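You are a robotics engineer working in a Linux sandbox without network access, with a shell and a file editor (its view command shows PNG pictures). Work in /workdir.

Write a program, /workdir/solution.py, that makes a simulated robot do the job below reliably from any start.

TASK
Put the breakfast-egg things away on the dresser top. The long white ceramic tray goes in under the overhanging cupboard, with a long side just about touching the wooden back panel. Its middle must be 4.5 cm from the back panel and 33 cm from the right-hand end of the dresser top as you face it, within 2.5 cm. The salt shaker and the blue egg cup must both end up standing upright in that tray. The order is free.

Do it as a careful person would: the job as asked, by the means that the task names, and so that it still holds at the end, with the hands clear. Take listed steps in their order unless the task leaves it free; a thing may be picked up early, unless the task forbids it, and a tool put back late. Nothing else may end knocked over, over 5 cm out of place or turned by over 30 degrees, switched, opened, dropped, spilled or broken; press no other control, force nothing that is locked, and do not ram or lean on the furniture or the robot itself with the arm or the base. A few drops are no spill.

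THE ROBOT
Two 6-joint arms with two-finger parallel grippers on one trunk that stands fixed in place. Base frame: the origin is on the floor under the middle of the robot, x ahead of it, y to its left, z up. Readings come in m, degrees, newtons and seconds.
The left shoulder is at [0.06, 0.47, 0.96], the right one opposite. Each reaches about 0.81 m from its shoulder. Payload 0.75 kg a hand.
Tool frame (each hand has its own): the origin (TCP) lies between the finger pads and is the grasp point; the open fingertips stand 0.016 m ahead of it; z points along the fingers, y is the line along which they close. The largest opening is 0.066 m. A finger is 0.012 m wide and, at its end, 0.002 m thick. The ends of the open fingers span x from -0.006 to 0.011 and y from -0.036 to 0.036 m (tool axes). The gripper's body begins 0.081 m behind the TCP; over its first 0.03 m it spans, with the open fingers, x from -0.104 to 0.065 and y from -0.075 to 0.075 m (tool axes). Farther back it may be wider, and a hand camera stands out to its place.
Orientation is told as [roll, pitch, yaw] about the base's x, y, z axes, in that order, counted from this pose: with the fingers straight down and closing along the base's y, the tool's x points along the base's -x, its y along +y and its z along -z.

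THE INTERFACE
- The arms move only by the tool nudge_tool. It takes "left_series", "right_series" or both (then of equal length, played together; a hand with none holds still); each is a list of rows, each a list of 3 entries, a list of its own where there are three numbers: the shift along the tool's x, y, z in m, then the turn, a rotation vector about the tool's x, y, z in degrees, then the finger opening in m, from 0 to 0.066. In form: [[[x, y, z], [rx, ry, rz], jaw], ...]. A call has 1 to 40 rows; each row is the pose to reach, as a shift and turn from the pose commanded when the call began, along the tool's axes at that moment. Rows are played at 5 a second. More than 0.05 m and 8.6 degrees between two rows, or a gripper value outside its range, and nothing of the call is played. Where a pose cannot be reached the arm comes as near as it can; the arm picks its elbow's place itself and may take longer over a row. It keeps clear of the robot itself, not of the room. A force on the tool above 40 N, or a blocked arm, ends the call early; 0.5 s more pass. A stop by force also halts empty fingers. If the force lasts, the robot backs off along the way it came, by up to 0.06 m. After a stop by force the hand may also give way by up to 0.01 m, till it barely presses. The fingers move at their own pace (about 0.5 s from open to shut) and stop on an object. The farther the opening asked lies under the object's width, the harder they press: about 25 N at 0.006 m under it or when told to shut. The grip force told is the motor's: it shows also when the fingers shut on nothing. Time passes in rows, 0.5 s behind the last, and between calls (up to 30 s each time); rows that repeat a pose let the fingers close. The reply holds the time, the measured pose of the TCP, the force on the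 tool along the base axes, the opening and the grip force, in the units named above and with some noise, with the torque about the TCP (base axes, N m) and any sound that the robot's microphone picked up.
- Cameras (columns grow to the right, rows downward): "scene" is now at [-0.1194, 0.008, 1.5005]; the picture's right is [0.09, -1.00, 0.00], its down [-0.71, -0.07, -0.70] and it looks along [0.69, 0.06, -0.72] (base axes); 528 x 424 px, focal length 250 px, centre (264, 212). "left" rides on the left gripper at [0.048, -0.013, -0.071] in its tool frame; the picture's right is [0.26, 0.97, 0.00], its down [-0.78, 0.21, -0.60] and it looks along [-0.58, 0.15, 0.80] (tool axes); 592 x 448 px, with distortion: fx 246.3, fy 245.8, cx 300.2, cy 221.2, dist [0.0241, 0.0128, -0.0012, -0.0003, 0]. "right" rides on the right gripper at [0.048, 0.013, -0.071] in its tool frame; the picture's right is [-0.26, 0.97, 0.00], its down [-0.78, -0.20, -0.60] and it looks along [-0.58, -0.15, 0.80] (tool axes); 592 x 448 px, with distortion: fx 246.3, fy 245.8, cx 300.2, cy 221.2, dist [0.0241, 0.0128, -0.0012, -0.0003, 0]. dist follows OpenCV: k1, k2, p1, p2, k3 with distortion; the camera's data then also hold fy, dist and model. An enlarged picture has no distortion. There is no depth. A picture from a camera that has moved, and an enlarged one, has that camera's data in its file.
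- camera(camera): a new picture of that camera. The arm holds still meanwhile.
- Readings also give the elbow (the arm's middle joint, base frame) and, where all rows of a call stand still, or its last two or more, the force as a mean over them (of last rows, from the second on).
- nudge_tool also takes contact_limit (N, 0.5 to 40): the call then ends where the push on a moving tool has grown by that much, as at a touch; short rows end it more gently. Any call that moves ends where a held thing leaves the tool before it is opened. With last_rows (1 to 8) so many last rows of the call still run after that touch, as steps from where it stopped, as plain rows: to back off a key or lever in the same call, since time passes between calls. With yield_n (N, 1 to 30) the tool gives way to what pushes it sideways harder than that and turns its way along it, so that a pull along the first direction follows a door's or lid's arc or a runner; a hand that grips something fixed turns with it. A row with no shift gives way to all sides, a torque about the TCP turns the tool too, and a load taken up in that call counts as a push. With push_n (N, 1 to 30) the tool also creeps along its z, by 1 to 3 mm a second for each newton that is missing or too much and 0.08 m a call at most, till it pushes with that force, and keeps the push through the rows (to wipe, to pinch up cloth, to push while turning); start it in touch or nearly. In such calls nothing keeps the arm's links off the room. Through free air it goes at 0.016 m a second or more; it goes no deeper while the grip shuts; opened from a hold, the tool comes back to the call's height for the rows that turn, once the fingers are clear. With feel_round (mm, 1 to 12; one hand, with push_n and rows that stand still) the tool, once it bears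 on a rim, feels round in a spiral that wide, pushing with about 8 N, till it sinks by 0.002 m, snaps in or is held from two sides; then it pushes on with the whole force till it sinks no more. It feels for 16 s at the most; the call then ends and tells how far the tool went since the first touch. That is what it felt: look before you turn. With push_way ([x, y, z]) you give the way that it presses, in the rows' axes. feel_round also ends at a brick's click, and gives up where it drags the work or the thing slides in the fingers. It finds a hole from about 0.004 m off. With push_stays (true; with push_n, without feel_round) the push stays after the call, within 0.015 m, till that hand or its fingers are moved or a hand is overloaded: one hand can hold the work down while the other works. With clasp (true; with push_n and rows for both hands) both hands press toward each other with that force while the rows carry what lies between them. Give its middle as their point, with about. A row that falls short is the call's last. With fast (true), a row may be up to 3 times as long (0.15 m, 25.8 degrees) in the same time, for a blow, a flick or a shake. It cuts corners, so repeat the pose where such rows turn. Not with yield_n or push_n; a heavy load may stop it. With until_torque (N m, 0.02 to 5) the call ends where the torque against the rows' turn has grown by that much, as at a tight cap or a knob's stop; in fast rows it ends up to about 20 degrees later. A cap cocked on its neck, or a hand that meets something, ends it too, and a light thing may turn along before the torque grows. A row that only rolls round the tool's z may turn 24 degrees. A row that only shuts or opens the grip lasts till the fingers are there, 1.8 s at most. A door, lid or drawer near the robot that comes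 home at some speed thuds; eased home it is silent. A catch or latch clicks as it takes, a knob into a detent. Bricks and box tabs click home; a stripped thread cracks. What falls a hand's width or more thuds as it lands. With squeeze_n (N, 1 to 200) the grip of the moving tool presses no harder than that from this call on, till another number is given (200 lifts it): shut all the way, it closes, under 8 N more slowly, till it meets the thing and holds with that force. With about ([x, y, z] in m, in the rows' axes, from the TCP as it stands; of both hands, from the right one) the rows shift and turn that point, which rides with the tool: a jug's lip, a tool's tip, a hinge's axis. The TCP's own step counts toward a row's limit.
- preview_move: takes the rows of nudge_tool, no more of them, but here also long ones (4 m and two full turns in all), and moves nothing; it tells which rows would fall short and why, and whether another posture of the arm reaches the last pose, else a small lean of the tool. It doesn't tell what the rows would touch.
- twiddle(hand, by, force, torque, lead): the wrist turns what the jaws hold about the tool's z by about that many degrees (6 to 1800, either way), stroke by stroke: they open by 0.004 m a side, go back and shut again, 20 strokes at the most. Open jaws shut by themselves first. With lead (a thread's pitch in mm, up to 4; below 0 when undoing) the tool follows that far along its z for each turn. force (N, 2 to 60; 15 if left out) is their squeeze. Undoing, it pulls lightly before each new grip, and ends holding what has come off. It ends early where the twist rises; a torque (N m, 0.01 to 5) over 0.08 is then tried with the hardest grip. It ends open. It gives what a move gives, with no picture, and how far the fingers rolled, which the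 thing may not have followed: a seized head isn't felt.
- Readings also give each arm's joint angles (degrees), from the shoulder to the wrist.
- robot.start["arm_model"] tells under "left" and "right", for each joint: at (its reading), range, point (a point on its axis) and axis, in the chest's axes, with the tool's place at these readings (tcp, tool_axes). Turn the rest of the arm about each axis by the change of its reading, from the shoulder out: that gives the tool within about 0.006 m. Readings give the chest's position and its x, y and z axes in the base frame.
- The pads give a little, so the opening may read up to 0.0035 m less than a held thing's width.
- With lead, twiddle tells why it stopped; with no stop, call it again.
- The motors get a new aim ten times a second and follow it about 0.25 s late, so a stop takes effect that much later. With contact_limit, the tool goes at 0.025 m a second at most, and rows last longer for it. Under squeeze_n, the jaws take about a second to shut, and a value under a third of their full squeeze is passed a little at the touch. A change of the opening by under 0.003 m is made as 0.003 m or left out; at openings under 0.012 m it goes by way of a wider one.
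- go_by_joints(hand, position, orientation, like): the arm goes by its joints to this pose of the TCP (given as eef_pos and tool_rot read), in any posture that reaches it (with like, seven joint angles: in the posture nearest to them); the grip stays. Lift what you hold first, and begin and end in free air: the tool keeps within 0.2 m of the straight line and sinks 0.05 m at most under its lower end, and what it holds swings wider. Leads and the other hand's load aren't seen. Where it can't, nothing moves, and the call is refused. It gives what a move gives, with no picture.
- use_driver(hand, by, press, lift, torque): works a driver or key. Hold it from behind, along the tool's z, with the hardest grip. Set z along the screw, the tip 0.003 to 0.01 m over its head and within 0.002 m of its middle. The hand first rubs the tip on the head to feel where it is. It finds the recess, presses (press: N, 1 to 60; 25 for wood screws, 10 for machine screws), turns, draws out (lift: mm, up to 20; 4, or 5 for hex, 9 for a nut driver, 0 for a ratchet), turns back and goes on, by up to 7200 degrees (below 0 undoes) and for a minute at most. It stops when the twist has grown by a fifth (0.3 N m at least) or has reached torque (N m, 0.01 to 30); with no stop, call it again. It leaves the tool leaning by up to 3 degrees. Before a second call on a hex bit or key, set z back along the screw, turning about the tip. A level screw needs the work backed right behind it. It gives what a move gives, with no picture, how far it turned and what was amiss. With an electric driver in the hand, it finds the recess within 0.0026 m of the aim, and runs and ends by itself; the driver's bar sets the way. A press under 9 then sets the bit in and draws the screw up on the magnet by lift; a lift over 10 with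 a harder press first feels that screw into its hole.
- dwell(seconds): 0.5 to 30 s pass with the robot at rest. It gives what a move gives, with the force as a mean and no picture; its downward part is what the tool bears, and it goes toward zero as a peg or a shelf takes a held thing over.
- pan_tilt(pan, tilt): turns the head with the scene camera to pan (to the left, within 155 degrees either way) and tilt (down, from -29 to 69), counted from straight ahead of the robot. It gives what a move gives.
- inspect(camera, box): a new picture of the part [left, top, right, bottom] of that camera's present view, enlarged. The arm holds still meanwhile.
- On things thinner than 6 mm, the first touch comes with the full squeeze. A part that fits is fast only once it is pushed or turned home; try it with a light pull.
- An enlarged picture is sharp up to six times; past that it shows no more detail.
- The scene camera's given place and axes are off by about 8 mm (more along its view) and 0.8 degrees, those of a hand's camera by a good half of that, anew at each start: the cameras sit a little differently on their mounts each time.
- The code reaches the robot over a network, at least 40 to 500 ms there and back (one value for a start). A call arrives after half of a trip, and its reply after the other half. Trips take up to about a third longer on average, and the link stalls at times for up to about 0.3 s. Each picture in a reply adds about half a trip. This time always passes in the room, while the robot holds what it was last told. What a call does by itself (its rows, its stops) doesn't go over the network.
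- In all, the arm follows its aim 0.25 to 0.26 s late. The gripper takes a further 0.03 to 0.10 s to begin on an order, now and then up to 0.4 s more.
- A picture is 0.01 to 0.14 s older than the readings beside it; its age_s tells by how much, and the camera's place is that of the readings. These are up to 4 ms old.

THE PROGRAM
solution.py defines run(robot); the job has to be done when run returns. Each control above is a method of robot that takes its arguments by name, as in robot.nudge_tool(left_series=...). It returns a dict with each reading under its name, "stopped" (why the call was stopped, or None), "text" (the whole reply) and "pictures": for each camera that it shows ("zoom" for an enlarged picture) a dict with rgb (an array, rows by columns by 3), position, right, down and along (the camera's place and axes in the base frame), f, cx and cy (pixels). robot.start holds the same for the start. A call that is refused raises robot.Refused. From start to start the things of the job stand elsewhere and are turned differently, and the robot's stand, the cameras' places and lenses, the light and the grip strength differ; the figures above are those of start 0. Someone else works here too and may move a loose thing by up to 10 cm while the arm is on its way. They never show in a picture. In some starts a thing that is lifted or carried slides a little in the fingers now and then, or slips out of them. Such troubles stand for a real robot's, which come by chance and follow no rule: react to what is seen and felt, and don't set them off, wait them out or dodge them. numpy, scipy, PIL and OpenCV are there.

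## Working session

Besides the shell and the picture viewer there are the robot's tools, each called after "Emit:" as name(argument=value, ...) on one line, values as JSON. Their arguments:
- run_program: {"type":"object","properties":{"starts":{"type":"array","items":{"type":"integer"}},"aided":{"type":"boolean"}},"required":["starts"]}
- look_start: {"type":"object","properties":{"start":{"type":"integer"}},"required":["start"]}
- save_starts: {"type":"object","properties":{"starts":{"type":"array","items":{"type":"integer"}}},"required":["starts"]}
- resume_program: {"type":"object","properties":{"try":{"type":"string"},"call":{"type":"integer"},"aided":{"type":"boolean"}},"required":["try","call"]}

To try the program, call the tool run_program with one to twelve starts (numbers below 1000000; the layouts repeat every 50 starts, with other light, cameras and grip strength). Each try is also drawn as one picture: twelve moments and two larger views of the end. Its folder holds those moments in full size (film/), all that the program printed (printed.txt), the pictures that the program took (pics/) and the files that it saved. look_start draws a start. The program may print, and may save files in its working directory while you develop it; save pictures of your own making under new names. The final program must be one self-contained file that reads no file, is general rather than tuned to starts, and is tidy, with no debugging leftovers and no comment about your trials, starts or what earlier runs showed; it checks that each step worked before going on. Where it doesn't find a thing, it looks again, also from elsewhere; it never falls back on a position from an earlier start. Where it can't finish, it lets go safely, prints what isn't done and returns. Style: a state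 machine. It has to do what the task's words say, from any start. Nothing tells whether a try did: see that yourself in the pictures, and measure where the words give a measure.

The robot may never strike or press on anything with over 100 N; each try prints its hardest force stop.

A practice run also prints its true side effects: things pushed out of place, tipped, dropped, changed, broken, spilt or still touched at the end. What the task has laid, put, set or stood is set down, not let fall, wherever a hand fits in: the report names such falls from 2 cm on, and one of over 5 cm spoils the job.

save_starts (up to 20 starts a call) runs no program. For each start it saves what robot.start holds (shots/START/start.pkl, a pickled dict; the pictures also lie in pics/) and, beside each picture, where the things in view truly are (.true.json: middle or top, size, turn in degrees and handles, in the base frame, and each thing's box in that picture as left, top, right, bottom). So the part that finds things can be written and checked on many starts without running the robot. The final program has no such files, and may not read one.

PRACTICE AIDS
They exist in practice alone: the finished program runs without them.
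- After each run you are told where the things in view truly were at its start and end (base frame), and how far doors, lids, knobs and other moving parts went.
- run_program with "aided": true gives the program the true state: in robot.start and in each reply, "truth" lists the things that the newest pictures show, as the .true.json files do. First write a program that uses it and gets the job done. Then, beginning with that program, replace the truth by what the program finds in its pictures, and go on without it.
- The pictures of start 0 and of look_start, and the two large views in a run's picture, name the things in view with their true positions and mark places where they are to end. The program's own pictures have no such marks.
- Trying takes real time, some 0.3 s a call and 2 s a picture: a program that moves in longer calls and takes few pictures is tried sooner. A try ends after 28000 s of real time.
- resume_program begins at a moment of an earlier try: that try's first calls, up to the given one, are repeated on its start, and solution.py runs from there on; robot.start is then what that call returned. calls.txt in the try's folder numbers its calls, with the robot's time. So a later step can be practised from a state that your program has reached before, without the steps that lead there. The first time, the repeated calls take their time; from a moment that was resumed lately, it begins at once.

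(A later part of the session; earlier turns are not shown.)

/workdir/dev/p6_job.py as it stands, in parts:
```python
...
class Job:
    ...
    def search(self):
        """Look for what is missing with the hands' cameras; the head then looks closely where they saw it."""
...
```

Emit:
run_program(starts=[82,132,72,122,105,155,111,161,100,104,117,167])

```text
start 82: the program ran to its end; ended at 245 s after 139 calls; force stops 0; side effects: none; picture: runs/027_start82/film.png
truly, at the start (base frame, m): boiled potato dish middle [0.619, 0.162, 0.902], turned 0.0 degrees; dresser top top [0.536, 0.4, 0.89], turned -90.0 degrees; salt shaker middle [0.404, 0.0, 0.934], turned 109.0 degrees; egg cup middle [0.57, -0.155, 0.916], turned -13.0 degrees; left dresser drawer middle [0.476, 0.7, 0.774], slid to 0.0 (shut 0.0, open 0.272); saucer middle [0.634, 0.699, 1.274], turned -93.0 degrees; saucer middle [0.634, 0.699, 1.281], turned -93.0 degrees; sugar caddy lid middle [0.683, 0.73, 0.995], turned to -0.0 degrees (shut 0.0, open 100.0); wine glass middle [0.602, -0.068, 1.334], turned -81.0 degrees; saucer middle [0.634, 0.699, 1.288], turned -93.0 degrees; saucer middle [0.634, 0.699, 1.295], turned -93.0 degrees; green coffee cup middle [0.591, 0.56, 1.292], turned -91.0 degrees; flour caddy lid middle [0.684, 0.88, 1.045], turned to -0.0 degrees (shut 0.0, open 100.0); wine glass middle [0.598, 0.032, 1.334], turned -77.0 degrees; sugar caddy middle [0.686, 0.73, 0.94], turned -90.0 degrees; dessert plate middle [0.657, 0.879, 1.275], turned -90.0 degrees
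truly, at the end (base frame, m): boiled potato dish middle [0.723, 0.106, 0.902], turned 0.0 degrees; dresser top top [0.536, 0.4, 0.89], turned -90.0 degrees; salt shaker middle [0.725, 0.131, 0.939], turned 106.0 degrees; egg cup middle [0.723, 0.049, 0.921], turned 45.0 degrees; green coffee cup middle [0.591, 0.56, 1.292], turned -91.0 degrees; left dresser drawer middle [0.476, 0.7, 0.774], slid to 0.0 (shut 0.0, open 0.272); pasta caddy lid middle [0.683, 0.58, 1.015], turned to -0.0 degrees (shut 0.0, open 100.0); tea caddy lid middle [0.683, 0.43, 0.995], turned to -0.0 degrees (shut 0.0, open 100.0)
truly, parts that move: left dresser drawer slides from 0 (shut) to 272 (open) mm: 0 at the start, 0 to 0 on the way, 0 at the end; sugar caddy lid turns from 0 (shut) to 100 (open) degrees: -0 at the start, -0 to -0 on the way, -0 at the end; flour caddy lid turns from 0 (shut) to 100 (open) degrees: -0 at the start, -0 to -0 on the way, -0 at the end; pasta caddy lid turns from 0 (shut) to 100 (open) degrees: -0 at the start, -0 to -0 on the way, -0 at the end; tea caddy lid turns from 0 (shut) to 100 (open) degrees: -0 at the start, -0 to -0 on the way, -0 at the end; right dresser drawer slides from 0 (shut) to 272 (open) mm: 0 at the start, 0 to 0 on the way, 0 at the end
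APPROACH: the hand does not see the salt shaker where it was
The tray is in its place, with the salt shaker and the egg cup standing in it.

start 132: the program ran to its end; ended at 291 s after 157 calls; force stops 0; side effects: none; picture: runs/027_start132/film.png
truly, at the start (base frame, m): boiled potato dish middle [0.619, 0.162, 0.902], turned 0.0 degrees; dresser top top [0.536, 0.4, 0.89], turned -90.0 degrees; salt shaker middle [0.404, 0.0, 0.934], turned 109.0 degrees; egg cup middle [0.57, -0.155, 0.916], turned -13.0 degrees; wine glass middle [0.602, -0.068, 1.334], turned -81.0 degrees; green coffee cup middle [0.591, 0.56, 1.292], turned -91.0 degrees; wine glass middle [0.598, 0.032, 1.334], turned -77.0 degrees; saucer middle [0.634, 0.699, 1.274], turned -93.0 degrees; left dresser drawer middle [0.476, 0.7, 0.774], slid to 0.0 (shut 0.0, open 0.272); saucer middle [0.634, 0.699, 1.295], turned -93.0 degrees; right dresser drawer middle [0.476, 0.1, 0.774], slid to 0.0 (shut 0.0, open 0.272)
truly, at the end (base frame, m): boiled potato dish middle [0.722, 0.109, 0.902], turned 0.0 degrees; dresser top top [0.536, 0.4, 0.89], turned -90.0 degrees; salt shaker middle [0.722, 0.134, 0.939], turned 106.0 degrees; egg cup middle [0.722, 0.053, 0.921], turned 45.0 degrees; green coffee cup middle [0.591, 0.56, 1.292], turned -91.0 degrees; left dresser drawer middle [0.476, 0.7, 0.774], slid to 0.0 (shut 0.0, open 0.272); pasta caddy lid middle [0.683, 0.58, 1.015], turned to -0.0 degrees (shut 0.0, open 100.0); tea caddy lid middle [0.683, 0.43, 0.995], turned to -0.0 degrees (shut 0.0, open 100.0)
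truly, parts that move: left dresser drawer slides from 0 (shut) to 272 (open) mm: 0 at the start, 0 to 0 on the way, 0 at the end; right dresser drawer slides from 0 (shut) to 272 (open) mm: 0 at the start, 0 to 0 on the way, 0 at the end; pasta caddy lid turns from 0 (shut) to 100 (open) degrees: -0 at the start, -0 to -0 on the way, -0 at the end; tea caddy lid turns from 0 (shut) to 100 (open) degrees: -0 at the start, -0 to -0 on the way, -0 at the end
APPROACH: the hand does not see the tray where it was
APPROACH: the hand does not see the salt shaker where it was
The tray is in its place, with the salt shaker and the egg cup standing in it.

start 72: the program ran to its end; ended at 170 s after 123 calls; force stops 0; side effects: none; picture: runs/027_start72/film.png
truly, at the start (base frame, m): boiled potato dish middle [0.545, 0.1, 0.902], turned 0.0 degrees; dresser top top [0.536, 0.4, 0.89], turned -90.0 degrees; salt shaker middle [0.358, -0.084, 0.934], turned -101.0 degrees; egg cup middle [0.478, -0.156, 0.916], turned 44.0 degrees; wine glass middle [0.601, 0.132, 1.334], turned -103.0 degrees; wine glass middle [0.601, 0.242, 1.334], turned -104.0 degrees; wine glass middle [0.598, 0.032, 1.334], turned -77.0 degrees; wine glass middle [0.598, 0.34, 1.334], turned -95.0 degrees; right dresser drawer middle [0.476, 0.1, 0.774], slid to 0.0 (shut 0.0, open 0.272); tea caddy lid middle [0.594, 0.43, 0.995], turned to -0.0 degrees (shut 0.0, open 100.0); wine glass middle [0.602, -0.068, 1.334], turned -81.0 degrees; tea caddy middle [0.597, 0.43, 0.94], turned -90.0 degrees
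truly, at the end (base frame, m): boiled potato dish middle [0.722, 0.109, 0.902], turned 1.0 degrees; dresser top top [0.536, 0.4, 0.89], turned -90.0 degrees; salt shaker middle [0.722, 0.134, 0.939], turned -74.0 degrees; egg cup middle [0.723, 0.052, 0.921], turned 69.0 degrees; pasta caddy lid middle [0.594, 0.58, 1.015], turned to -0.0 degrees (shut 0.0, open 100.0); tea caddy lid middle [0.594, 0.43, 0.995], turned to -0.0 degrees (shut 0.0, open 100.0); pasta caddy middle [0.597, 0.58, 0.95], turned -90.0 degrees; tea caddy middle [0.597, 0.43, 0.94], turned -90.0 degrees; green coffee cup middle [0.592, 0.56, 1.292], turned -91.0 degrees; sugar caddy lid middle [0.595, 0.73, 0.995], turned to -0.0 degrees (shut 0.0, open 100.0); left dresser drawer middle [0.476, 0.7, 0.774], slid to 0.0 (shut 0.0, open 0.272); sugar caddy middle [0.597, 0.73, 0.94], turned -90.0 degrees
truly, parts that move: right dresser drawer slides from 0 (shut) to 272 (open) mm: 0 at the start, 0 to 0 on the way, 0 at the end; tea caddy lid turns from 0 (shut) to 100 (open) degrees: -0 at the start, -0 to -0 on the way, -0 at the end; pasta caddy lid turns from 0 (shut) to 100 (open) degrees: -0 at the start, -0 to -0 on the way, -0 at the end; sugar caddy lid turns from 0 (shut) to 100 (open) degrees: -0 at the start, -0 to -0 on the way, -0 at the end; left dresser drawer slides from 0 (shut) to 272 (open) mm: 0 at the start, 0 to 0 on the way, 0 at the end
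The tray is in its place, with the salt shaker and the egg cup standing in it.

start 122: the program ran to its end; ended at 142 s after 123 calls; force stops 0; side effects: none; picture: runs/027_start122/film.png
truly, at the start (base frame, m): boiled potato dish middle [0.545, 0.1, 0.902], turned 0.0 degrees; dresser top top [0.536, 0.4, 0.89], turned -90.0 degrees; salt shaker middle [0.358, -0.084, 0.934], turned -101.0 degrees; egg cup middle [0.478, -0.156, 0.916], turned 44.0 degrees; right dresser drawer middle [0.476, 0.1, 0.774], slid to 0.0 (shut 0.0, open 0.272); wine glass middle [0.601, 0.133, 1.334], turned -103.0 degrees; wine glass middle [0.601, 0.242, 1.334], turned -104.0 degrees; tea caddy lid middle [0.594, 0.43, 0.995], turned to -0.0 degrees (shut 0.0, open 100.0); wine glass middle [0.598, 0.032, 1.334], turned -77.0 degrees; wine glass middle [0.598, 0.34, 1.334], turned -95.0 degrees; tea caddy middle [0.597, 0.43, 0.94], turned -90.0 degrees; wine glass middle [0.602, -0.068, 1.334], turned -81.0 degrees
truly, at the end (base frame, m): boiled potato dish middle [0.723, 0.108, 0.902], turned 0.0 degrees; dresser top top [0.536, 0.4, 0.89], turned -90.0 degrees; salt shaker middle [0.724, 0.133, 0.939], turned -74.0 degrees; egg cup middle [0.724, 0.054, 0.921], turned 69.0 degrees; pasta caddy lid middle [0.594, 0.58, 1.015], turned to -0.0 degrees (shut 0.0, open 100.0); tea caddy lid middle [0.594, 0.43, 0.995], turned to -0.0 degrees (shut 0.0, open 100.0); pasta caddy middle [0.597, 0.58, 0.95], turned -90.0 degrees; tea caddy middle [0.597, 0.43, 0.94], turned -90.0 degrees; green coffee cup middle [0.591, 0.56, 1.292], turned -91.0 degrees; sugar caddy lid middle [0.594, 0.73, 0.995], turned to -0.0 degrees (shut 0.0, open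 100.0); left dresser drawer middle [0.476, 0.7, 0.774], slid to 0.0 (shut 0.0, open 0.272); sugar caddy middle [0.597, 0.73, 0.94], turned -90.0 degrees
truly, parts that move: right dresser drawer slides from 0 (shut) to 272 (open) mm: 0 at the start, 0 to 0 on the way, 0 at the end; tea caddy lid turns from 0 (shut) to 100 (open) degrees: -0 at the start, -0 to -0 on the way, -0 at the end; pasta caddy lid turns from 0 (shut) to 100 (open) degrees: -0 at the start, -0 to -0 on the way, -0 at the end; sugar caddy lid turns from 0 (shut) to 100 (open) degrees: -0 at the start, -0 to -0 on the way, -0 at the end; left dresser drawer slides from 0 (shut) to 272 (open) mm: 0 at the start, 0 to 0 on the way, 0 at the end
The tray is in its place, with the salt shaker and the egg cup standing in it.

start 105: the program ran to its end; ended at 280 s after 159 calls; force stops 0; side effects: none; picture: runs/027_start105/film.png
truly, at the start (base frame, m): boiled potato dish middle [0.637, 0.063, 0.902], turned 0.0 degrees; dresser top top [0.536, 0.4, 0.89], turned -90.0 degrees; salt shaker middle [0.396, -0.113, 0.934], turned 171.0 degrees; egg cup middle [0.52, 0.01, 0.916], turned -158.0 degrees; right dresser drawer middle [0.476, 0.1, 0.774], slid to 0.0 (shut 0.0, open 0.272); wine glass middle [0.602, -0.068, 1.334], turned -81.0 degrees; wine glass middle [0.598, 0.032, 1.334], turned -77.0 degrees; wine glass middle [0.601, 0.132, 1.334], turned -103.0 degrees; wine glass middle [0.601, 0.242, 1.334], turned -104.0 degrees
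truly, at the end (base frame, m): boiled potato dish middle [0.723, 0.106, 0.902], turned 0.0 degrees; dresser top top [0.536, 0.4, 0.89], turned -90.0 degrees; salt shaker middle [0.726, 0.049, 0.939], turned 180.0 degrees; egg cup middle [0.725, 0.134, 0.921], turned -130.0 degrees; green coffee cup middle [0.592, 0.56, 1.292], turned -91.0 degrees; left dresser drawer middle [0.476, 0.7, 0.774], slid to 0.0 (shut 0.0, open 0.272); pasta caddy lid middle [0.694, 0.58, 1.015], turned to -0.0 degrees (shut 0.0, open 100.0)
truly, parts that move: right dresser drawer slides from 0 (shut) to 272 (open) mm: 0 at the start, 0 to 0 on the way, 0 at the end; left dresser drawer slides from 0 (shut) to 272 (open) mm: 0 at the start, 0 to 0 on the way, 0 at the end; pasta caddy lid turns from 0 (shut) to 100 (open) degrees: -0 at the start, -0 to -0 on the way, -0 at the end; tea caddy lid turns from 0 (shut) to 100 (open) degrees: -0 at the start, -0 to -0 on the way, -0 at the end
APPROACH: the hand does not see the egg cup where it was
The tray is in its place, with the salt shaker and the egg cup standing in it.

start 155: the program ran to its end; ended at 203 s after 139 calls; force stops 0; side effects: none; picture: runs/027_start155/film.png
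truly, at the start (base frame, m): boiled potato dish middle [0.637, 0.063, 0.902], turned 0.0 degrees; dresser top top [0.536, 0.4, 0.89], turned -90.0 degrees; salt shaker middle [0.396, -0.113, 0.934], turned 171.0 degrees; egg cup middle [0.52, 0.01, 0.916], turned -158.0 degrees; right dresser drawer middle [0.476, 0.1, 0.774], slid to 0.0 (shut 0.0, open 0.272); wine glass middle [0.601, 0.133, 1.334], turned -103.0 degrees; wine glass middle [0.602, -0.068, 1.334], turned -81.0 degrees; wine glass middle [0.598, 0.032, 1.334], turned -77.0 degrees; wine glass middle [0.601, 0.242, 1.334], turned -104.0 degrees
truly, at the end (base frame, m): boiled potato dish middle [0.723, 0.106, 0.902], turned 0.0 degrees; dresser top top [0.536, 0.4, 0.89], turned -90.0 degrees; salt shaker middle [0.726, 0.051, 0.939], turned -179.0 degrees; egg cup middle [0.724, 0.133, 0.921], turned -140.0 degrees; green coffee cup middle [0.591, 0.56, 1.292], turned -91.0 degrees; left dresser drawer middle [0.476, 0.7, 0.774], slid to 0.0 (shut 0.0, open 0.272)
truly, parts that move: right dresser drawer slides from 0 (shut) to 272 (open) mm: 0 at the start, 0 to 0 on the way, 0 at the end; left dresser drawer slides from 0 (shut) to 272 (open) mm: 0 at the start, 0 to 0 on the way, 0 at the end; pasta caddy lid turns from 0 (shut) to 100 (open) degrees: -0 at the start, -0 to -0 on the way, -0 at the end; tea caddy lid turns from 0 (shut) to 100 (open) degrees: -0 at the start, -0 to -0 on the way, -0 at the end; sugar caddy lid turns from 0 (shut) to 100 (open) degrees: -0 at the start, -0 to -0 on the way, -0 at the end
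The tray is in its place, with the salt shaker and the egg cup standing in it.

start 111: the program ran to its end; ended at 206 s after 154 calls; force stops 0; side effects: none; picture: runs/027_start111/film.png
truly, at the start (base frame, m): boiled potato dish middle [0.395, 0.189, 0.902], turned 0.0 degrees; dresser top top [0.536, 0.4, 0.89], turned -90.0 degrees; salt shaker middle [0.437, -0.012, 0.934], turned -60.0 degrees; egg cup middle [0.425, -0.131, 0.916], turned 61.0 degrees; tea caddy lid middle [0.592, 0.43, 0.995], turned to -0.0 degrees (shut 0.0, open 100.0); tea caddy middle [0.595, 0.43, 0.94], turned -90.0 degrees; wine glass middle [0.601, 0.242, 1.334], turned -104.0 degrees; wine glass middle [0.598, 0.34, 1.334], turned -95.0 degrees; wine glass middle [0.601, 0.132, 1.334], turned -103.0 degrees; right dresser drawer middle [0.476, 0.1, 0.774], slid to 0.0 (shut 0.0, open 0.272); wine glass middle [0.602, -0.068, 1.334], turned -81.0 degrees; wine glass middle [0.598, 0.032, 1.334], turned -77.0 degrees; pasta caddy lid middle [0.592, 0.58, 1.015], turned to -0.0 degrees (shut 0.0, open 100.0)
truly, at the end (base frame, m): boiled potato dish middle [0.722, 0.104, 0.902], turned 1.0 degrees; dresser top top [0.536, 0.4, 0.89], turned -90.0 degrees; salt shaker middle [0.722, 0.131, 0.939], turned -40.0 degrees; egg cup middle [0.725, 0.051, 0.921], turned 115.0 degrees; pasta caddy lid middle [0.592, 0.58, 1.015], turned to -0.0 degrees (shut 0.0, open 100.0); tea caddy lid middle [0.592, 0.43, 0.995], turned to -0.0 degrees (shut 0.0, open 100.0); pasta caddy middle [0.595, 0.58, 0.95], turned -90.0 degrees; tea caddy middle [0.595, 0.43, 0.94], turned -90.0 degrees; sugar caddy lid middle [0.593, 0.73, 0.995], turned to -0.0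 degrees (shut 0.0, open 100.0); green coffee cup middle [0.592, 0.56, 1.292], turned -91.0 degrees; left dresser drawer middle [0.476, 0.7, 0.774], slid to 0.0 (shut 0.0, open 0.272); sugar caddy middle [0.595, 0.73, 0.94], turned -90.0 degrees
truly, parts that move: tea caddy lid turns from 0 (shut) to 100 (open) degrees: -0 at the start, -0 to -0 on the way, -0 at the end; right dresser drawer slides from 0 (shut) to 272 (open) mm: 0 at the start, 0 to 0 on the way, 0 at the end; pasta caddy lid turns from 0 (shut) to 100 (open) degrees: -0 at the start, -0 to -0 on the way, -0 at the end; left dresser drawer slides from 0 (shut) to 272 (open) mm: 0 at the start, 0 to 0 on the way, 0 at the end; sugar caddy lid turns from 0 (shut) to 100 (open) degrees: -0 at the start, -0 to -0 on the way, -0 at the end
The egg cup has slid in the fingers.
The egg cup has slid in the fingers.
The egg cup has slid in the fingers.
CARRY: the egg cup is not in the fingers
The tray is in its place, with the salt shaker and the egg cup standing in it.

start 161: the program ran to its end; ended at 147 s after 121 calls; force stops 0; side effects: none; picture: runs/027_start161/film.png
truly, at the start (base frame, m): boiled potato dish middle [0.395, 0.189, 0.902], turned 0.0 degrees; dresser top top [0.536, 0.4, 0.89], turned -90.0 degrees; salt shaker middle [0.437, -0.012, 0.934], turned -60.0 degrees; egg cup middle [0.425, -0.131, 0.916], turned 61.0 degrees; tea caddy lid middle [0.592, 0.43, 0.995], turned to -0.0 degrees (shut 0.0, open 100.0); wine glass middle [0.601, 0.242, 1.334], turned -104.0 degrees; tea caddy middle [0.595, 0.43, 0.94], turned -90.0 degrees; wine glass middle [0.598, 0.34, 1.334], turned -95.0 degrees; wine glass middle [0.601, 0.133, 1.334], turned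 -103.0 degrees; right dresser drawer middle [0.476, 0.1, 0.774], slid to 0.0 (shut 0.0, open 0.272); wine glass middle [0.602, -0.068, 1.334], turned -81.0 degrees; wine glass middle [0.598, 0.032, 1.334], turned -77.0 degrees; pasta caddy lid middle [0.592, 0.58, 1.015], turned to -0.0 degrees (shut 0.0, open 100.0)
truly, at the end (base frame, m): boiled potato dish middle [0.722, 0.107, 0.902], turned 1.0 degrees; dresser top top [0.536, 0.4, 0.89], turned -90.0 degrees; salt shaker middle [0.721, 0.133, 0.939], turned -45.0 degrees; egg cup middle [0.723, 0.052, 0.921], turned 50.0 degrees; pasta caddy lid middle [0.592, 0.58, 1.015], turned to -0.0 degrees (shut 0.0, open 100.0); tea caddy lid middle [0.592, 0.43, 0.995], turned to -0.0 degrees (shut 0.0, open 100.0); pasta caddy middle [0.595, 0.58, 0.95], turned -90.0 degrees; tea caddy middle [0.595, 0.43, 0.94], turned -90.0 degrees; green coffee cup middle [0.591, 0.56, 1.292], turned -91.0 degrees; sugar caddy lid middle [0.592, 0.73, 0.995], turned to -0.0 degrees (shut 0.0, open 100.0); left dresser drawer middle [0.476, 0.7, 0.774], slid to 0.0 (shut 0.0, open 0.272); sugar caddy middle [0.595, 0.73, 0.94], turned -90.0 degrees; saucer middle [0.634, 0.699, 1.274], turned -93.0 degrees; wine glass middle [0.598, 0.34, 1.334], turned -95.0 degrees; green coffee cup middle [0.669, 0.562, 1.292], turned -94.0 degrees
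truly, parts that move: tea caddy lid turns from 0 (shut) to 100 (open) degrees: -0 at the start, -0 to -0 on the way, -0 at the end; right dresser drawer slides from 0 (shut) to 272 (open) mm: 0 at the start, 0 to 0 on the way, 0 at the end; pasta caddy lid turns from 0 (shut) to 100 (open) degrees: -0 at the start, -0 to -0 on the way, -0 at the end; left dresser drawer slides from 0 (shut) to 272 (open) mm: 0 at the start, 0 to 0 on the way, 0 at the end; sugar caddy lid turns from 0 (shut) to 100 (open) degrees: -0 at the start, -0 to -0 on the way, -0 at the end
The tray is in its place, with the salt shaker and the egg cup standing in it.

start 100: the program ran to its end; ended at 151 s after 117 calls; force stops 0; side effects: none; picture: runs/027_start100/film.png
truly, at the start (base frame, m): boiled potato dish middle [0.36, 0.152, 0.902], turned 0.0 degrees; dresser top top [0.536, 0.4, 0.89], turned -90.0 degrees; salt shaker middle [0.424, -0.052, 0.934], turned -78.0 degrees; egg cup middle [0.532, -0.067, 0.916], turned 41.0 degrees; wine glass middle [0.601, 0.242, 1.334], turned -104.0 degrees; wine glass middle [0.601, 0.132, 1.334], turned -103.0 degrees; wine glass middle [0.598, 0.34, 1.334], turned -95.0 degrees; wine glass middle [0.598, 0.032, 1.334], turned -77.0 degrees; wine glass middle [0.602, -0.068, 1.334], turned -81.0 degrees; right dresser drawer middle [0.476, 0.1, 0.774], slid to 0.0 (shut 0.0, open 0.272); tea caddy lid middle [0.647, 0.398, 0.995], turned to -0.0 degrees (shut 0.0, open 100.0)
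truly, at the end (base frame, m): boiled potato dish middle [0.721, 0.107, 0.902], turned 1.0 degrees; dresser top top [0.536, 0.4, 0.89], turned -90.0 degrees; salt shaker middle [0.72, 0.131, 0.939], turned -68.0 degrees; egg cup middle [0.723, 0.054, 0.921], turned 49.0 degrees; pasta caddy lid middle [0.647, 0.548, 1.015], turned to -0.0 degrees (shut 0.0, open 100.0); green coffee cup middle [0.592, 0.56, 1.292], turned -91.0 degrees; left dresser drawer middle [0.476, 0.7, 0.774], slid to 0.0 (shut 0.0, open 0.272); pasta caddy middle [0.65, 0.548, 0.95], turned -90.0 degrees; tea caddy lid middle [0.647, 0.398, 0.995], turned to -0.0 degrees (shut 0.0, open 100.0); sugar caddy lid middle [0.648, 0.698, 0.995], turned to -0.0 degrees (shut 0.0, open 100.0); tea caddy middle [0.65, 0.398, 0.94], turned -90.0 degrees
truly, parts that move: right dresser drawer slides from 0 (shut) to 272 (open) mm: 0 at the start, 0 to 0 on the way, 0 at the end; tea caddy lid turns from 0 (shut) to 100 (open) degrees: -0 at the start, -0 to -0 on the way, -0 at the end; pasta caddy lid turns from 0 (shut) to 100 (open) degrees: -0 at the start, -0 to -0 on the way, -0 at the end; left dresser drawer slides from 0 (shut) to 272 (open) mm: 0 at the start, 0 to 0 on the way, 0 at the end; sugar caddy lid turns from 0 (shut) to 100 (open) degrees: -0 at the start, -0 to -0 on the way, -0 at the end
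The tray is in its place, with the salt shaker and the egg cup standing in it.

start 104: the program ran to its end; ended at 152 s after 117 calls; force stops 0; side effects: none; picture: runs/027_start104/film.png
truly, at the start (base frame, m): boiled potato dish middle [0.362, 0.025, 0.902], turned 0.0 degrees; dresser top top [0.536, 0.4, 0.89], turned -90.0 degrees; salt shaker middle [0.51, -0.035, 0.934], turned 90.0 degrees; egg cup middle [0.47, -0.116, 0.916], turned -11.0 degrees; right dresser drawer middle [0.476, 0.1, 0.774], slid to 0.0 (shut 0.0, open 0.272); wine glass middle [0.601, 0.133, 1.334], turned -103.0 degrees; wine glass middle [0.601, 0.242, 1.334], turned -104.0 degrees; wine glass middle [0.598, 0.032, 1.334], turned -77.0 degrees; wine glass middle [0.602, -0.068, 1.334], turned -81.0 degrees; tea caddy lid middle [0.609, 0.43, 0.995], turned to -0.0 degrees (shut 0.0, open 100.0); wine glass middle [0.598, 0.34, 1.334], turned -95.0 degrees; tea caddy middle [0.612, 0.43, 0.94], turned -90.0 degrees
truly, at the end (base frame, m): boiled potato dish middle [0.723, 0.111, 0.902], turned 0.0 degrees; dresser top top [0.536, 0.4, 0.89], turned -90.0 degrees; salt shaker middle [0.723, 0.057, 0.939], turned 87.0 degrees; egg cup middle [0.724, 0.138, 0.921], turned -17.0 degrees; pasta caddy lid middle [0.609, 0.58, 1.015], turned to -0.0 degrees (shut 0.0, open 100.0); tea caddy lid middle [0.609, 0.43, 0.995], turned to -0.0 degrees (shut 0.0, open 100.0); pasta caddy middle [0.612, 0.58, 0.95], turned -90.0 degrees; tea caddy middle [0.612, 0.43, 0.94], turned -90.0 degrees; green coffee cup middle [0.591, 0.56, 1.292], turned -91.0 degrees; left dresser drawer middle [0.476, 0.7, 0.774], slid to 0.0 (shut 0.0, open 0.272);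 sugar caddy lid middle [0.609, 0.73, 0.995], turned to -0.0 degrees (shut 0.0, open 100.0); sugar caddy middle [0.612, 0.73, 0.94], turned -90.0 degrees
truly, parts that move: right dresser drawer slides from 0 (shut) to 272 (open) mm: 0 at the start, 0 to 0 on the way, 0 at the end; tea caddy lid turns from 0 (shut) to 100 (open) degrees: -0 at the start, -0 to -0 on the way, -0 at the end; pasta caddy lid turns from 0 (shut) to 100 (open) degrees: -0 at the start, -0 to -0 on the way, -0 at the end; left dresser drawer slides from 0 (shut) to 272 (open) mm: 0 at the start, 0 to 0 on the way, 0 at the end; sugar caddy lid turns from 0 (shut) to 100 (open) degrees: -0 at the start, -0 to -0 on the way, -0 at the end
The tray is in its place, with the salt shaker and the egg cup standing in it.

start 117: the program ran to its end; ended at 168 s after 119 calls; force stops 0; side effects: none; picture: runs/027_start117/film.png
truly, at the start (base frame, m): boiled potato dish middle [0.36, 0.062, 0.902], turned 0.0 degrees; dresser top top [0.536, 0.4, 0.89], turned -90.0 degrees; salt shaker middle [0.39, -0.154, 0.934], turned -171.0 degrees; egg cup middle [0.541, -0.094, 0.916], turned -13.0 degrees; wine glass middle [0.602, -0.068, 1.334], turned -81.0 degrees; wine glass middle [0.601, 0.133, 1.334], turned -103.0 degrees; wine glass middle [0.598, 0.032, 1.334], turned -77.0 degrees; right dresser drawer middle [0.476, 0.1, 0.774], slid to 0.0 (shut 0.0, open 0.272); wine glass middle [0.601, 0.242, 1.334], turned -104.0 degrees
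truly, at the end (base frame, m): boiled potato dish middle [0.722, 0.11, 0.902], turned 1.0 degrees; dresser top top [0.536, 0.4, 0.89], turned -90.0 degrees; salt shaker middle [0.723, 0.054, 0.939], turned -171.0 degrees; egg cup middle [0.727, 0.137, 0.921], turned -18.0 degrees; pasta caddy lid middle [0.647, 0.526, 1.015], turned to -0.0 degrees (shut 0.0, open 100.0); green coffee cup middle [0.591, 0.56, 1.292], turned -91.0 degrees; left dresser drawer middle [0.476, 0.7, 0.774], slid to 0.0 (shut 0.0, open 0.272); pasta caddy middle [0.65, 0.526, 0.95], turned -90.0 degrees; tea caddy lid middle [0.647, 0.376, 0.995], turned to -0.0 degrees (shut 0.0, open 100.0); sugar caddy lid middle [0.647, 0.676, 0.995], turned to -0.0 degrees (shut 0.0, open 100.0); tea caddy middle [0.65, 0.376, 0.94], turned -90.0 degrees; sugar caddy middle [0.65, 0.676, 0.94], turned -90.0 degrees
truly, parts that move: right dresser drawer slides from 0 (shut) to 272 (open) mm: 0 at the start, 0 to 0 on the way, 0 at the end; pasta caddy lid turns from 0 (shut) to 100 (open) degrees: -0 at the start, -0 to -0 on the way, -0 at the end; left dresser drawer slides from 0 (shut) to 272 (open) mm: 0 at the start, 0 to 0 on the way, 0 at the end; tea caddy lid turns from 0 (shut) to 100 (open) degrees: -0 at the start, -0 to -0 on the way, -0 at the end; sugar caddy lid turns from 0 (shut) to 100 (open) degrees: -0 at the start, -0 to -0 on the way, -0 at the end
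The tray is in its place, with the salt shaker and the egg cup standing in it.

start 167: the program ran to its end; ended at 197 s after 124 calls; force stops 0; side effects: none; picture: runs/027_start167/film.png
truly, at the start (base frame, m): boiled potato dish middle [0.36, 0.062, 0.902], turned 0.0 degrees; dresser top top [0.536, 0.4, 0.89], turned -90.0 degrees; salt shaker middle [0.39, -0.154, 0.934], turned -171.0 degrees; egg cup middle [0.541, -0.094, 0.916], turned -13.0 degrees; right dresser drawer middle [0.476, 0.1, 0.774], slid to 0.0 (shut 0.0, open 0.272); wine glass middle [0.601, 0.132, 1.334], turned -103.0 degrees; wine glass middle [0.598, 0.032, 1.334], turned -77.0 degrees; wine glass middle [0.602, -0.068, 1.334], turned -81.0 degrees; wine glass middle [0.601, 0.242, 1.334], turned -104.0 degrees
truly, at the end (base frame, m): boiled potato dish middle [0.722, 0.109, 0.902], turned 1.0 degrees; dresser top top [0.536, 0.4, 0.89], turned -90.0 degrees; salt shaker middle [0.722, 0.137, 0.939], turned 177.0 degrees; egg cup middle [0.725, 0.056, 0.921], turned -8.0 degrees; pasta caddy lid middle [0.647, 0.526, 1.015], turned to -0.0 degrees (shut 0.0, open 100.0); green coffee cup middle [0.592, 0.56, 1.292], turned -91.0 degrees; left dresser drawer middle [0.476, 0.7, 0.774], slid to 0.0 (shut 0.0, open 0.272); pasta caddy middle [0.65, 0.526, 0.95], turned -90.0 degrees; tea caddy lid middle [0.647, 0.376, 0.995], turned to -0.0 degrees (shut 0.0, open 100.0); sugar caddy lid middle [0.648, 0.676, 0.995], turned to -0.0 degrees (shut 0.0, open 100.0)
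truly, parts that move: right dresser drawer slides from 0 (shut) to 272 (open) mm: 0 at the start, 0 to 0 on the way, 0 at the end; pasta caddy lid turns from 0 (shut) to 100 (open) degrees: -0 at the start, -0 to -0 on the way, -0 at the end; left dresser drawer slides from 0 (shut) to 272 (open) mm: 0 at the start, 0 to 0 on the way, 0 at the end; tea caddy lid turns from 0 (shut) to 100 (open) degrees: -0 at the start, -0 to -0 on the way, -0 at the end; sugar caddy lid turns from 0 (shut) to 100 (open) degrees: -0 at the start, -0 to -0 on the way, -0 at the end
The tray is in its place, with the salt shaker and the egg cup standing in it.
```

```bash
cd /workdir; python res.py 027; for s in 82 132 105; do echo "== $s"; grep -v "moved_things\|locate" runs/027_start$s/dev.txt | grep -B3 -A9 "REJECTED" | grep -v "RECOVER\|SURVEY\|SETBACK" | cut -c1-150; done; echo; grep -v "moved_things\|locate" runs/027_start111/dev.txt | grep -A48 "PLAN egg cup" | head -62| cut -c1-150; cat /tmp/s3.txt
```

```text
start72 sal/l50 egg/r34 tra/l40 | q t0.73 s0.44 c0.57 h0.34 cal0.59 chi3 F31 | tray(-45.7,331.0,0.5) sal(-2,26) egg(1,-57) 168.1
start82 tra/l45 sal/l50 REJECTED SETBACK sal/l50 egg/r42 tra/l40 | q t0.68 s0.19 c0.58 h0.40 cal0.55 chi19 F30 | tray(-45.4,329.8,0.7) sal(2,24) egg(0,-58) 243.4
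start100 sal/l58 egg/r50 tra/l40 | q t0.62 s0.41 c0.56 h0.41 cal0.60 chi3 F32 | tray(-47.7,328.8,0.4) sal(-1,23) egg(2,-53) 150.0
start104 egg/r58 sal/r50 tra/l40 | q t0.66 s0.36 c0.58 h0.40 cal0.60 chi7 F27 | tray(-45.6,332.2,0.0) sal(-1,-54) egg(4,28) 151.4
start105 tra/l52 egg/l50 REJECTED SETBACK egg/l42 sal/r50 tra/l40 | q t0.69 s0.43 c0.07 h0.44 cal0.58 chi17 F30 | tray(-46.1,328.9,0.7) sal(3,-56) egg(3,28) 278.5
start111 sal/l58 egg/r42 REROUTE egg/r42 REROUTE egg/r40 REROUTE egg/r40 SETBACK egg/r34 tra/l40 | q t0.70 s0.44 c0.30 h0.25 cal0.57 chi3 F27 | tray(-47.4,327.4,0.7) sal(-2,27) egg(4,-52) 205.2
start117 egg/r58 sal/r58 tra/l40 | q t0.69 s0.44 c0.55 h0.40 cal0.60 chi2 F30 | tray(-45.8,331.7,0.2) sal(-1,-56) egg(5,27) 166.6
start122 sal/l50 egg/r34 tra/l40 | q t0.73 s0.41 c0.53 h0.31 cal0.58 chi3 F33 | tray(-45.8,329.2,0.1) sal(-1,26) egg(2,-53) 141.1
start132 tra/l45 REJECTED SETBACK tra/l45 sal/l50 REJECTED SETBACK sal/l50 egg/r42 tra/l40 | q t0.18 s0.42 c0.55 h0.40 cal0.60 chi19 F29 | tray(-45.8,331.1,0.5) sal(-2,24) egg(0,-56) 290.2
start155 tra/l45 egg/l50 sal/r50 tra/l40 | q t0.66 s0.45 c0.58 h0.42 cal0.58 chi9 F30 | tray(-45.4,329.8,0.8) sal(2,-56) egg(2,26) 202.4
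start161 sal/l58 egg/r42 tra/l40 | q t0.64 s0.38 c0.60 h0.26 cal0.54 chi5 F25 | tray(-46.9,329.1,0.6) sal(-4,26) egg(2,-54) 146.4
start167 sal/r50 egg/r50 tra/l40 | q t0.70 s0.42 c0.58 h0.42 cal0.58 chi2 F33 | tray(-46.0,331.3,0.6) sal(-2,28) egg(3,-52) 195.3
== 82
  80.8   PLAN salt shaker/l p50 az-54>-42 n4 [516.8 55.8 895.0] c0.9 cpu5
  80.8 APPROACH
  92.3   move l [367.9 44.4 1015.0] err [-0.7 -1.3 0.9] rot0.2 bend83 F [1.0, -1.4, 6.9]
  92.3   #25 align shaker q0.19 s1.00 chi19.0 REJECTED
  96.1   move l [367.0 43.5 1015.0] err [0.8 0.1 -0.4] rot0.3 bend83 F [8.0, -9.4, -2.7]
 101.3   move l [260.0 520.0 1080.0] err [-1.3 -0.4 1.7] rot0.6 bend107 F [-5.6, -3.0, -9.3]
 101.3   = tray [-250.8 259.5 12.5] tilt0 yaw-1.0
 101.3   = salt shaker [-362.3 223.1 44.0] tilt0 yaw0.1
 101.3   = egg cup [-196.9 68.5 26.0] tilt0 yaw0.1
 101.3 CHOOSE
== 132
  45.2   move l [577.3 266.1 1015.0] err [-0.9 -2.5 -0.2] rot0.4 bend44 F [-21.4, 4.4, -4.4]
  45.2   #13 align tray q0.81 s0.81 chi0.8 [-0.1 -0.6 0.6] rot0.4
  48.8   move l [577.6 210.0 958.9] err [-0.9 -1.1 0.5] rot0.5 bend47 F [-0.7, 0.7, 4.0]
  48.8   #14 align tray q0.18 s0.57 chi10.6 REJECTED
  53.3   move l [577.0 264.7 1015.0] err [-1.1 -0.4 -0.8] rot0.3 bend44 F [5.9, -1.6, -6.3]
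  60.0   move l [260.0 520.0 1080.0] err [-0.2 -0.7 0.0] rot0.4 bend106 F [2.5, -0.6, -8.3]
  60.0   = tray [-216.5 375.4 12.5] tilt0 yaw-0.5
  60.0   = salt shaker [-362.2 222.2 44.0] tilt0 yaw-0.1
  60.0   = egg cup [-197.1 67.7 26.0] tilt0 yaw-0.1
  60.0 CHOOSE
--
 121.8   PLAN salt shaker/l p50 az-54>-41 n4 [518.3 67.2 895.0] c0.9 cpu5
 121.8 APPROACH
 132.5   move l [367.1 52.0 1015.0] err [-2.8 -1.6 -1.2] rot0.3 bend82 F [0.7, -1.1, 6.6]
 132.5   #35 align shaker q0.44 s1.00 chi19.3 REJECTED
 135.3   move l [363.3 51.8 1015.0] err [-0.7 0.5 -1.6] rot0.5 bend82 F [8.9, -13.3, -0.6]
 140.2   move l [260.0 520.0 1080.0] err [0.9 0.0 1.4] rot0.8 bend106 F [-6.9, -2.5, -9.7]
 140.2   = tray [-248.0 261.8 12.5] tilt0 yaw0.0
 140.2   = salt shaker [-362.2 222.2 44.0] tilt0 yaw-0.1
 140.2   = egg cup [-197.2 67.6 26.0] tilt0 yaw-0.1
 140.2 CHOOSE
== 105
  95.1   move l [462.1 45.2 1015.0] err [-0.3 -1.3 -3.6] rot0.4 bend67 F [-11.7, 16.0, -4.0]
  95.1   #29 align cup q0.73 s1.00 chi3.7 [2.6 3.0 -2.7] rot0.1
  99.4   move l [494.0 27.0 971.1] err [-1.4 -1.2 -0.0] rot0.1 bend60 F [-11.9, 12.6, -1.1]
  99.4   #31 align cup q0.07 s1.00 chi17.1 REJECTED
 104.7   move l [461.5 43.8 1015.0] err [-0.2 0.3 0.3] rot0.3 bend66 F [13.9, -16.8, 1.1]
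 110.2   move l [260.0 520.0 1080.0] err [0.7 0.8 1.4] rot0.7 bend108 F [-4.7, -3.9, -10.3]
 110.2   = tray [-356.0 331.1 12.5] tilt0 yaw0.9
 110.2   = salt shaker [-370.5 109.7 44.0] tilt0 yaw0.7
 110.2   = egg cup [-172.1 245.8 26.0] tilt0 yaw0.7
 110.2 CHOOSE

  60.4   PLAN egg cup/r p42 az11>45 n4 [399.2 107.3 895.0] c1.8 cpu1
  60.4 APPROACH
  65.2   move r [331.4 -175.1 1015.0] err [-1.6 0.9 -0.4] rot0.3 bend109 F [0.2, -0.3, 6.5]
  65.2   #31 align cup q0.72 s1.00 chi2.5 [4.0 -21.2 1.3] rot2.9
  67.5   move r [331.4 -175.1 1015.0] err [0.4 2.2 2.5] rot0.7 bend107 F [-3.5, -9.1, -0.3]
  67.5   #33 align cup q0.69 s1.00 chi0.3 [0.3 -0.6 -0.2] rot0.5
  71.0   move r [385.1 -165.1 965.8] err [0.5 1.1 0.9] rot0.3 bend105 F [-7.0, -8.3, 0.7]
  71.0   #34 align cup q0.64 s1.00 chi0.3 [0.1 -1.9 -0.2] rot0.7
  74.2   move r [425.3 -157.6 929.0] err [-0.6 1.1 -1.4] rot0.2 bend100 F [-6.8, -9.9, 3.4]
  74.2   #36 align cup q0.56 s1.00 chi0.1 [-0.2 -0.5 -0.4] rot0.2
  74.2 GRIP
  77.6   #38 in_hand q0.60 gap39.4 tcp in item [0.4 -0.1 36.9] swing 0.2
  77.6 CARRY
  79.7   move r [424.7 -147.7 962.9] err [0.6 -2.0 -0.2] rot0.2 bend96 F [2.3, 0.5, -9.3]
  79.7   #39 in_hand q0.62 gap40.0 tcp in item [1.2 0.1 39.6] swing 2.5
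  82.8   move r [418.4 -83.9 962.9] err [0.5 0.2 0.4] rot0.4 bend87 F [-5.3, -12.6, -0.1]
  82.8   #41 in_hand q0.54 gap38.1 tcp in item [2.2 -0.3 32.3] swing 2.2
  82.8 REROUTE
  82.8   PLAN egg cup/r p42 az19>45 n4 [399.2 107.3 895.0] c2.0 cpu0
  82.8 CARRY
  84.8   move r [417.0 -74.1 958.3] err [1.0 0.7 0.7] rot0.2 bend87 F [-6.0, -12.9, 1.5]
  84.8   #42 in_hand q0.55 gap38.1 same
  87.6   move r [411.6 -13.2 958.3] err [-1.4 -0.6 -2.2] rot0.6 bend77 F [-7.7, -13.4, 0.0]
  87.6   #44 in_hand q0.57 gap36.9 tcp in item [2.5 -0.4 28.3] swing 0.1
  87.6 REROUTE
  87.6   PLAN egg cup/r p40 az28>45 n4 [399.2 107.3 895.0] c2.1 cpu0
  87.6 CARRY
  89.5   move r [409.4 -4.1 954.3] err [0.5 -1.0 -1.0] rot0.4 bend75 F [-6.1, -14.3, -0.4]
  89.5   #45 in_hand q0.58 gap36.9 same
  92.3   move r [405.3 52.4 954.3] err [-0.3 0.2 -2.0] rot0.2 bend64 F [-6.4, -15.6, 0.5]
  92.3   #47 in_hand q0.50 gap36.9 same
  92.3   #47 align tray q0.73 s0.48 chi3.2 [-5.9 -0.2 0.1] rot1.7
  94.9   move r [401.2 108.8 954.3] err [-0.6 -1.5 -1.5] rot0.5 bend46 F [-8.9, -22.4, -1.5]
  94.9   #49 in_hand q0.56 gap35.3 tcp in item [-0.3 -0.4 23.6] swing 2.8
  94.9 REROUTE
  94.9   PLAN egg cup/r p40 az44>82 n5 [463.8 34.9 890.0] c2.0 cpu0
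  94.9 CARRY
  97.1   move r [406.4 98.8 949.6] err [-0.2 -1.3 -4.6] rot0.8 bend53 F [10.7, 24.6, -3.8]
  97.1   #50 in_hand q0.55 gap35.3 same
 100.3   move r [465.1 93.2 949.6] err [1.0 0.2 -0.6] rot0.3 bend43 F [-16.1, -18.5, -0.7]
 100.3 SETBACK the egg cup is not in the fingers
 100.3 RECOVER
 104.7   move r [426.7 15.5 1015.0] err [-0.1 0.9 -1.0] rot0.5 bend69 F [11.9, 16.0, -1.8]
 109.5   move r [260.0 -420.0 1080.0] err [-1.3 -0.5 -0.6] rot0.2 bend106 F [8.0, 6.1, 4.1]
 109.5 SURVEY
 109.5   = tray [-370.7 412.5 12.5] tilt0 yaw-0.0
 109.5   = salt shaker [-371.7 438.6 49.0] tilt0 yaw0.7
 109.5   = egg cup [-305.4 334.8 26.0] tilt0 yaw0.7
 109.5 CHOOSE
 109.5   PLAN egg cup/r p34 az39>45 n4 [399.0 107.2 895.0] c2.7 cpu12
 109.5 APPROACH
 127.1   move r [364.9 4.6 1015.0] err [-0.9 0.4 4.6] rot0.7 bend81 F [2.1, 2.0, 6.4]
 127.1   #57 align cup q0.47 s1.00 chi3.4 [1.0 0.6 0.1] rot0.5
 132.4   move r [428.6 56.1 959.8] err [-0.7 0.9 -1.7] rot0.2 bend63 F [-7.9, -15.4, 1.3]
 132.4   #59 align cup q0.43 s1.00 chi0.4 [0.4 -0.6 -0.1] rot0.1
 136.2   move r [464.1 84.7 929.0] err [0.2 -1.2 -0.2] rot0.3 bend49 F [-10.7, -19.3, 1.8]
 136.2   #61 align cup q0.30 s1.00 chi0.6 [-0.3 0.2 -1.1] rot0.1
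 136.2 GRIP
 140.3   #63 in_hand q0.30 gap39.4 same
 140.3 CARRY
 142.8   move r [454.6 88.0 965.0] err [-0.0 -0.6 -2.7] rot0.5 bend46 F [0.9, -0.1, -8.5]
 142.8   #64 in_hand q0.54 gap39.4 tcp in item [0.7 -0.3 35.9] swing -2.0
lying 12 False 27s tra(-333,318,y0) sal(-334,263) egg(-220,200,L-43) oy-0.22 | salt/r p50 az33>39 b55 c0.8
lying 27 False 27s tra(-279,358,y0) sal(-175,94,L5) egg(-278,301) oy-0.22 | egg /l p58 az-52>-42 b51 c1.2
lying 28 False 95s tra(-355,400,y0) sal(-273,224,L-66) egg(-354,342) oy-0.22 | tray/l p52 az0>0 b74 c1.4 | egg /r p42 az25>44 b45 c3.1
lying 29 False 57s tra(-297,310,y0) sal(-298,250) egg(-228,146,L-65) oy-0.22 | salt/r p50 az35>36 b49 c0.9
lying 30 False 40s tra(-374,315,y0) sal(-373,264) egg(-247,268,L-21) oy-0.22 | salt/r p50 az43>42 b66 c0.9
lying 35 False 31s tra(-277,409,y0) sal(-242,110,L-53) egg(-281,431) oy-0.22 | egg /l p58 az-45>-16 b46 c1.4
```

```bash
cd /workdir; python - <<'E'
import glob,re
rows=[]
for f in sorted(glob.glob('runs/02[1-7]*/dev.txt')):
    used=set(); first=None; arm=None
    for l in open(f):
        m=re.search(r'PLAN (\w+).*?/([lr]) p',l)
        if m: arm=m.group(2); th=m.group(1)
        if l.strip().endswith('APPROACH'): first=True
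        m=re.search(r'align (\w+) q([\d.]+) s([\d.]+) chi([\d.]+) (.*)',l)
        if m and first:
            first=False
            if arm in used: rows.append((float(m.group(4)),f.split('/')[1],th,arm,m.group(2),m.group(5)))
            used.add(arm)
rows.sort(reverse=True); print(len(rows))
for r in rows[:22]: print(r)
import numpy as np; print(np.percentile([r[0] for r in rows],[25,50,75,90]))
E
sleep 240; cat /tmp/s3.txt
```

```text
96
(39.4, '021_start53', 'salt', 'r', '0.46', 'REJECTED')
(25.7, '026_start32', 'salt', 'l', '0.43', 'REJECTED')
(19.3, '027_start132', 'salt', 'l', '0.44', 'REJECTED')
(19.0, '027_start82', 'salt', 'l', '0.19', 'REJECTED')
(7.8, '024_start65', 'tray', 'l', '0.43', '[-3.6 13.3 -1.9] rot0.6')
(6.3, '026_start31', 'tray', 'l', '0.80', '[-3.3 -0.1 -6.4] rot2.3')
(6.1, '025_start26', 'egg', 'r', '0.67', '[3.6 0.6 1.5] rot0.9')
(6.0, '027_start155', 'egg', 'l', '0.72', '[4.0 3.5 -3.5] rot0.4')
(4.1, '026_start28', 'tray', 'l', '0.79', '[-2.0 -5.1 -3.8] rot1.3')
(4.1, '023_start61', 'tray', 'l', '0.75', '[2.4 1.1 -3.0] rot0.2')
(4.0, '021_start53', 'salt', 'r', '0.48', '[-14.0 -13.7 1.9] rot2.1')
(3.9, '025_start27', 'tray', 'l', '0.80', '[-1.6 -1.9 -4.0] rot1.6')
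(3.8, '025_start23', 'tray', 'l', '0.81', '[-0.5 -6.2 -1.0] rot0.6')
(3.7, '027_start105', 'egg', 'l', '0.73', '[2.6 3.0 -2.7] rot0.1')
(3.6, '025_start25', 'salt', 'l', '0.47', '[12.8 -11.0 6.2] rot4.7')
(3.6, '024_start65', 'tray', 'l', '0.69', '[-16.8 -8.7 7.9] rot2.8')
(3.5, '026_start35', 'egg', 'l', '0.74', '[-1.0 2.8 -2.6] rot0.4')
(3.4, '027_start111', 'egg', 'r', '0.47', '[1.0 0.6 0.1] rot0.5')
(3.1, '025_start20', 'egg', 'l', '0.68', '[3.4 6.9 -5.6] rot5.5')
(3.0, '026_start32', 'salt', 'l', '0.46', '[-27.0 -9.5 4.0] rot2.1')
(2.8, '023_start54', 'tray', 'l', '0.82', '[-1.3 -0.2 0.6] rot0.4')
(2.8, '021_start57', 'salt', 'l', '0.45', '[3.8 3.2 2.2] rot5.2')
[0.9  1.6  2.7  4.05]
lying 12 False 27s tra(-333,318,y0) sal(-334,263) egg(-220,200,L-43) oy-0.22 | salt/r p50 az33>39 b55 c0.8
lying 27 False 27s tra(-279,358,y0) sal(-175,94,L5) egg(-278,301) oy-0.22 | egg /l p58 az-52>-42 b51 c1.2
lying 28 False 95s tra(-355,400,y0) sal(-273,224,L-66) egg(-354,342) oy-0.22 | tray/l p52 az0>0 b74 c1.4 | egg /r p42 az25>44 b45 c3.1
lying 29 False 57s tra(-297,310,y0) sal(-298,250) egg(-228,146,L-65) oy-0.22 | salt/r p50 az35>36 b49 c0.9
lying 30 False 40s tra(-374,315,y0) sal(-373,264) egg(-247,268,L-21) oy-0.22 | salt/r p50 az43>42 b66 c0.9
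lying 35 False 31s tra(-277,409,y0) sal(-242,110,L-53) egg(-281,431) oy-0.22 | egg /l p58 az-45>-16 b46 c1.4
```

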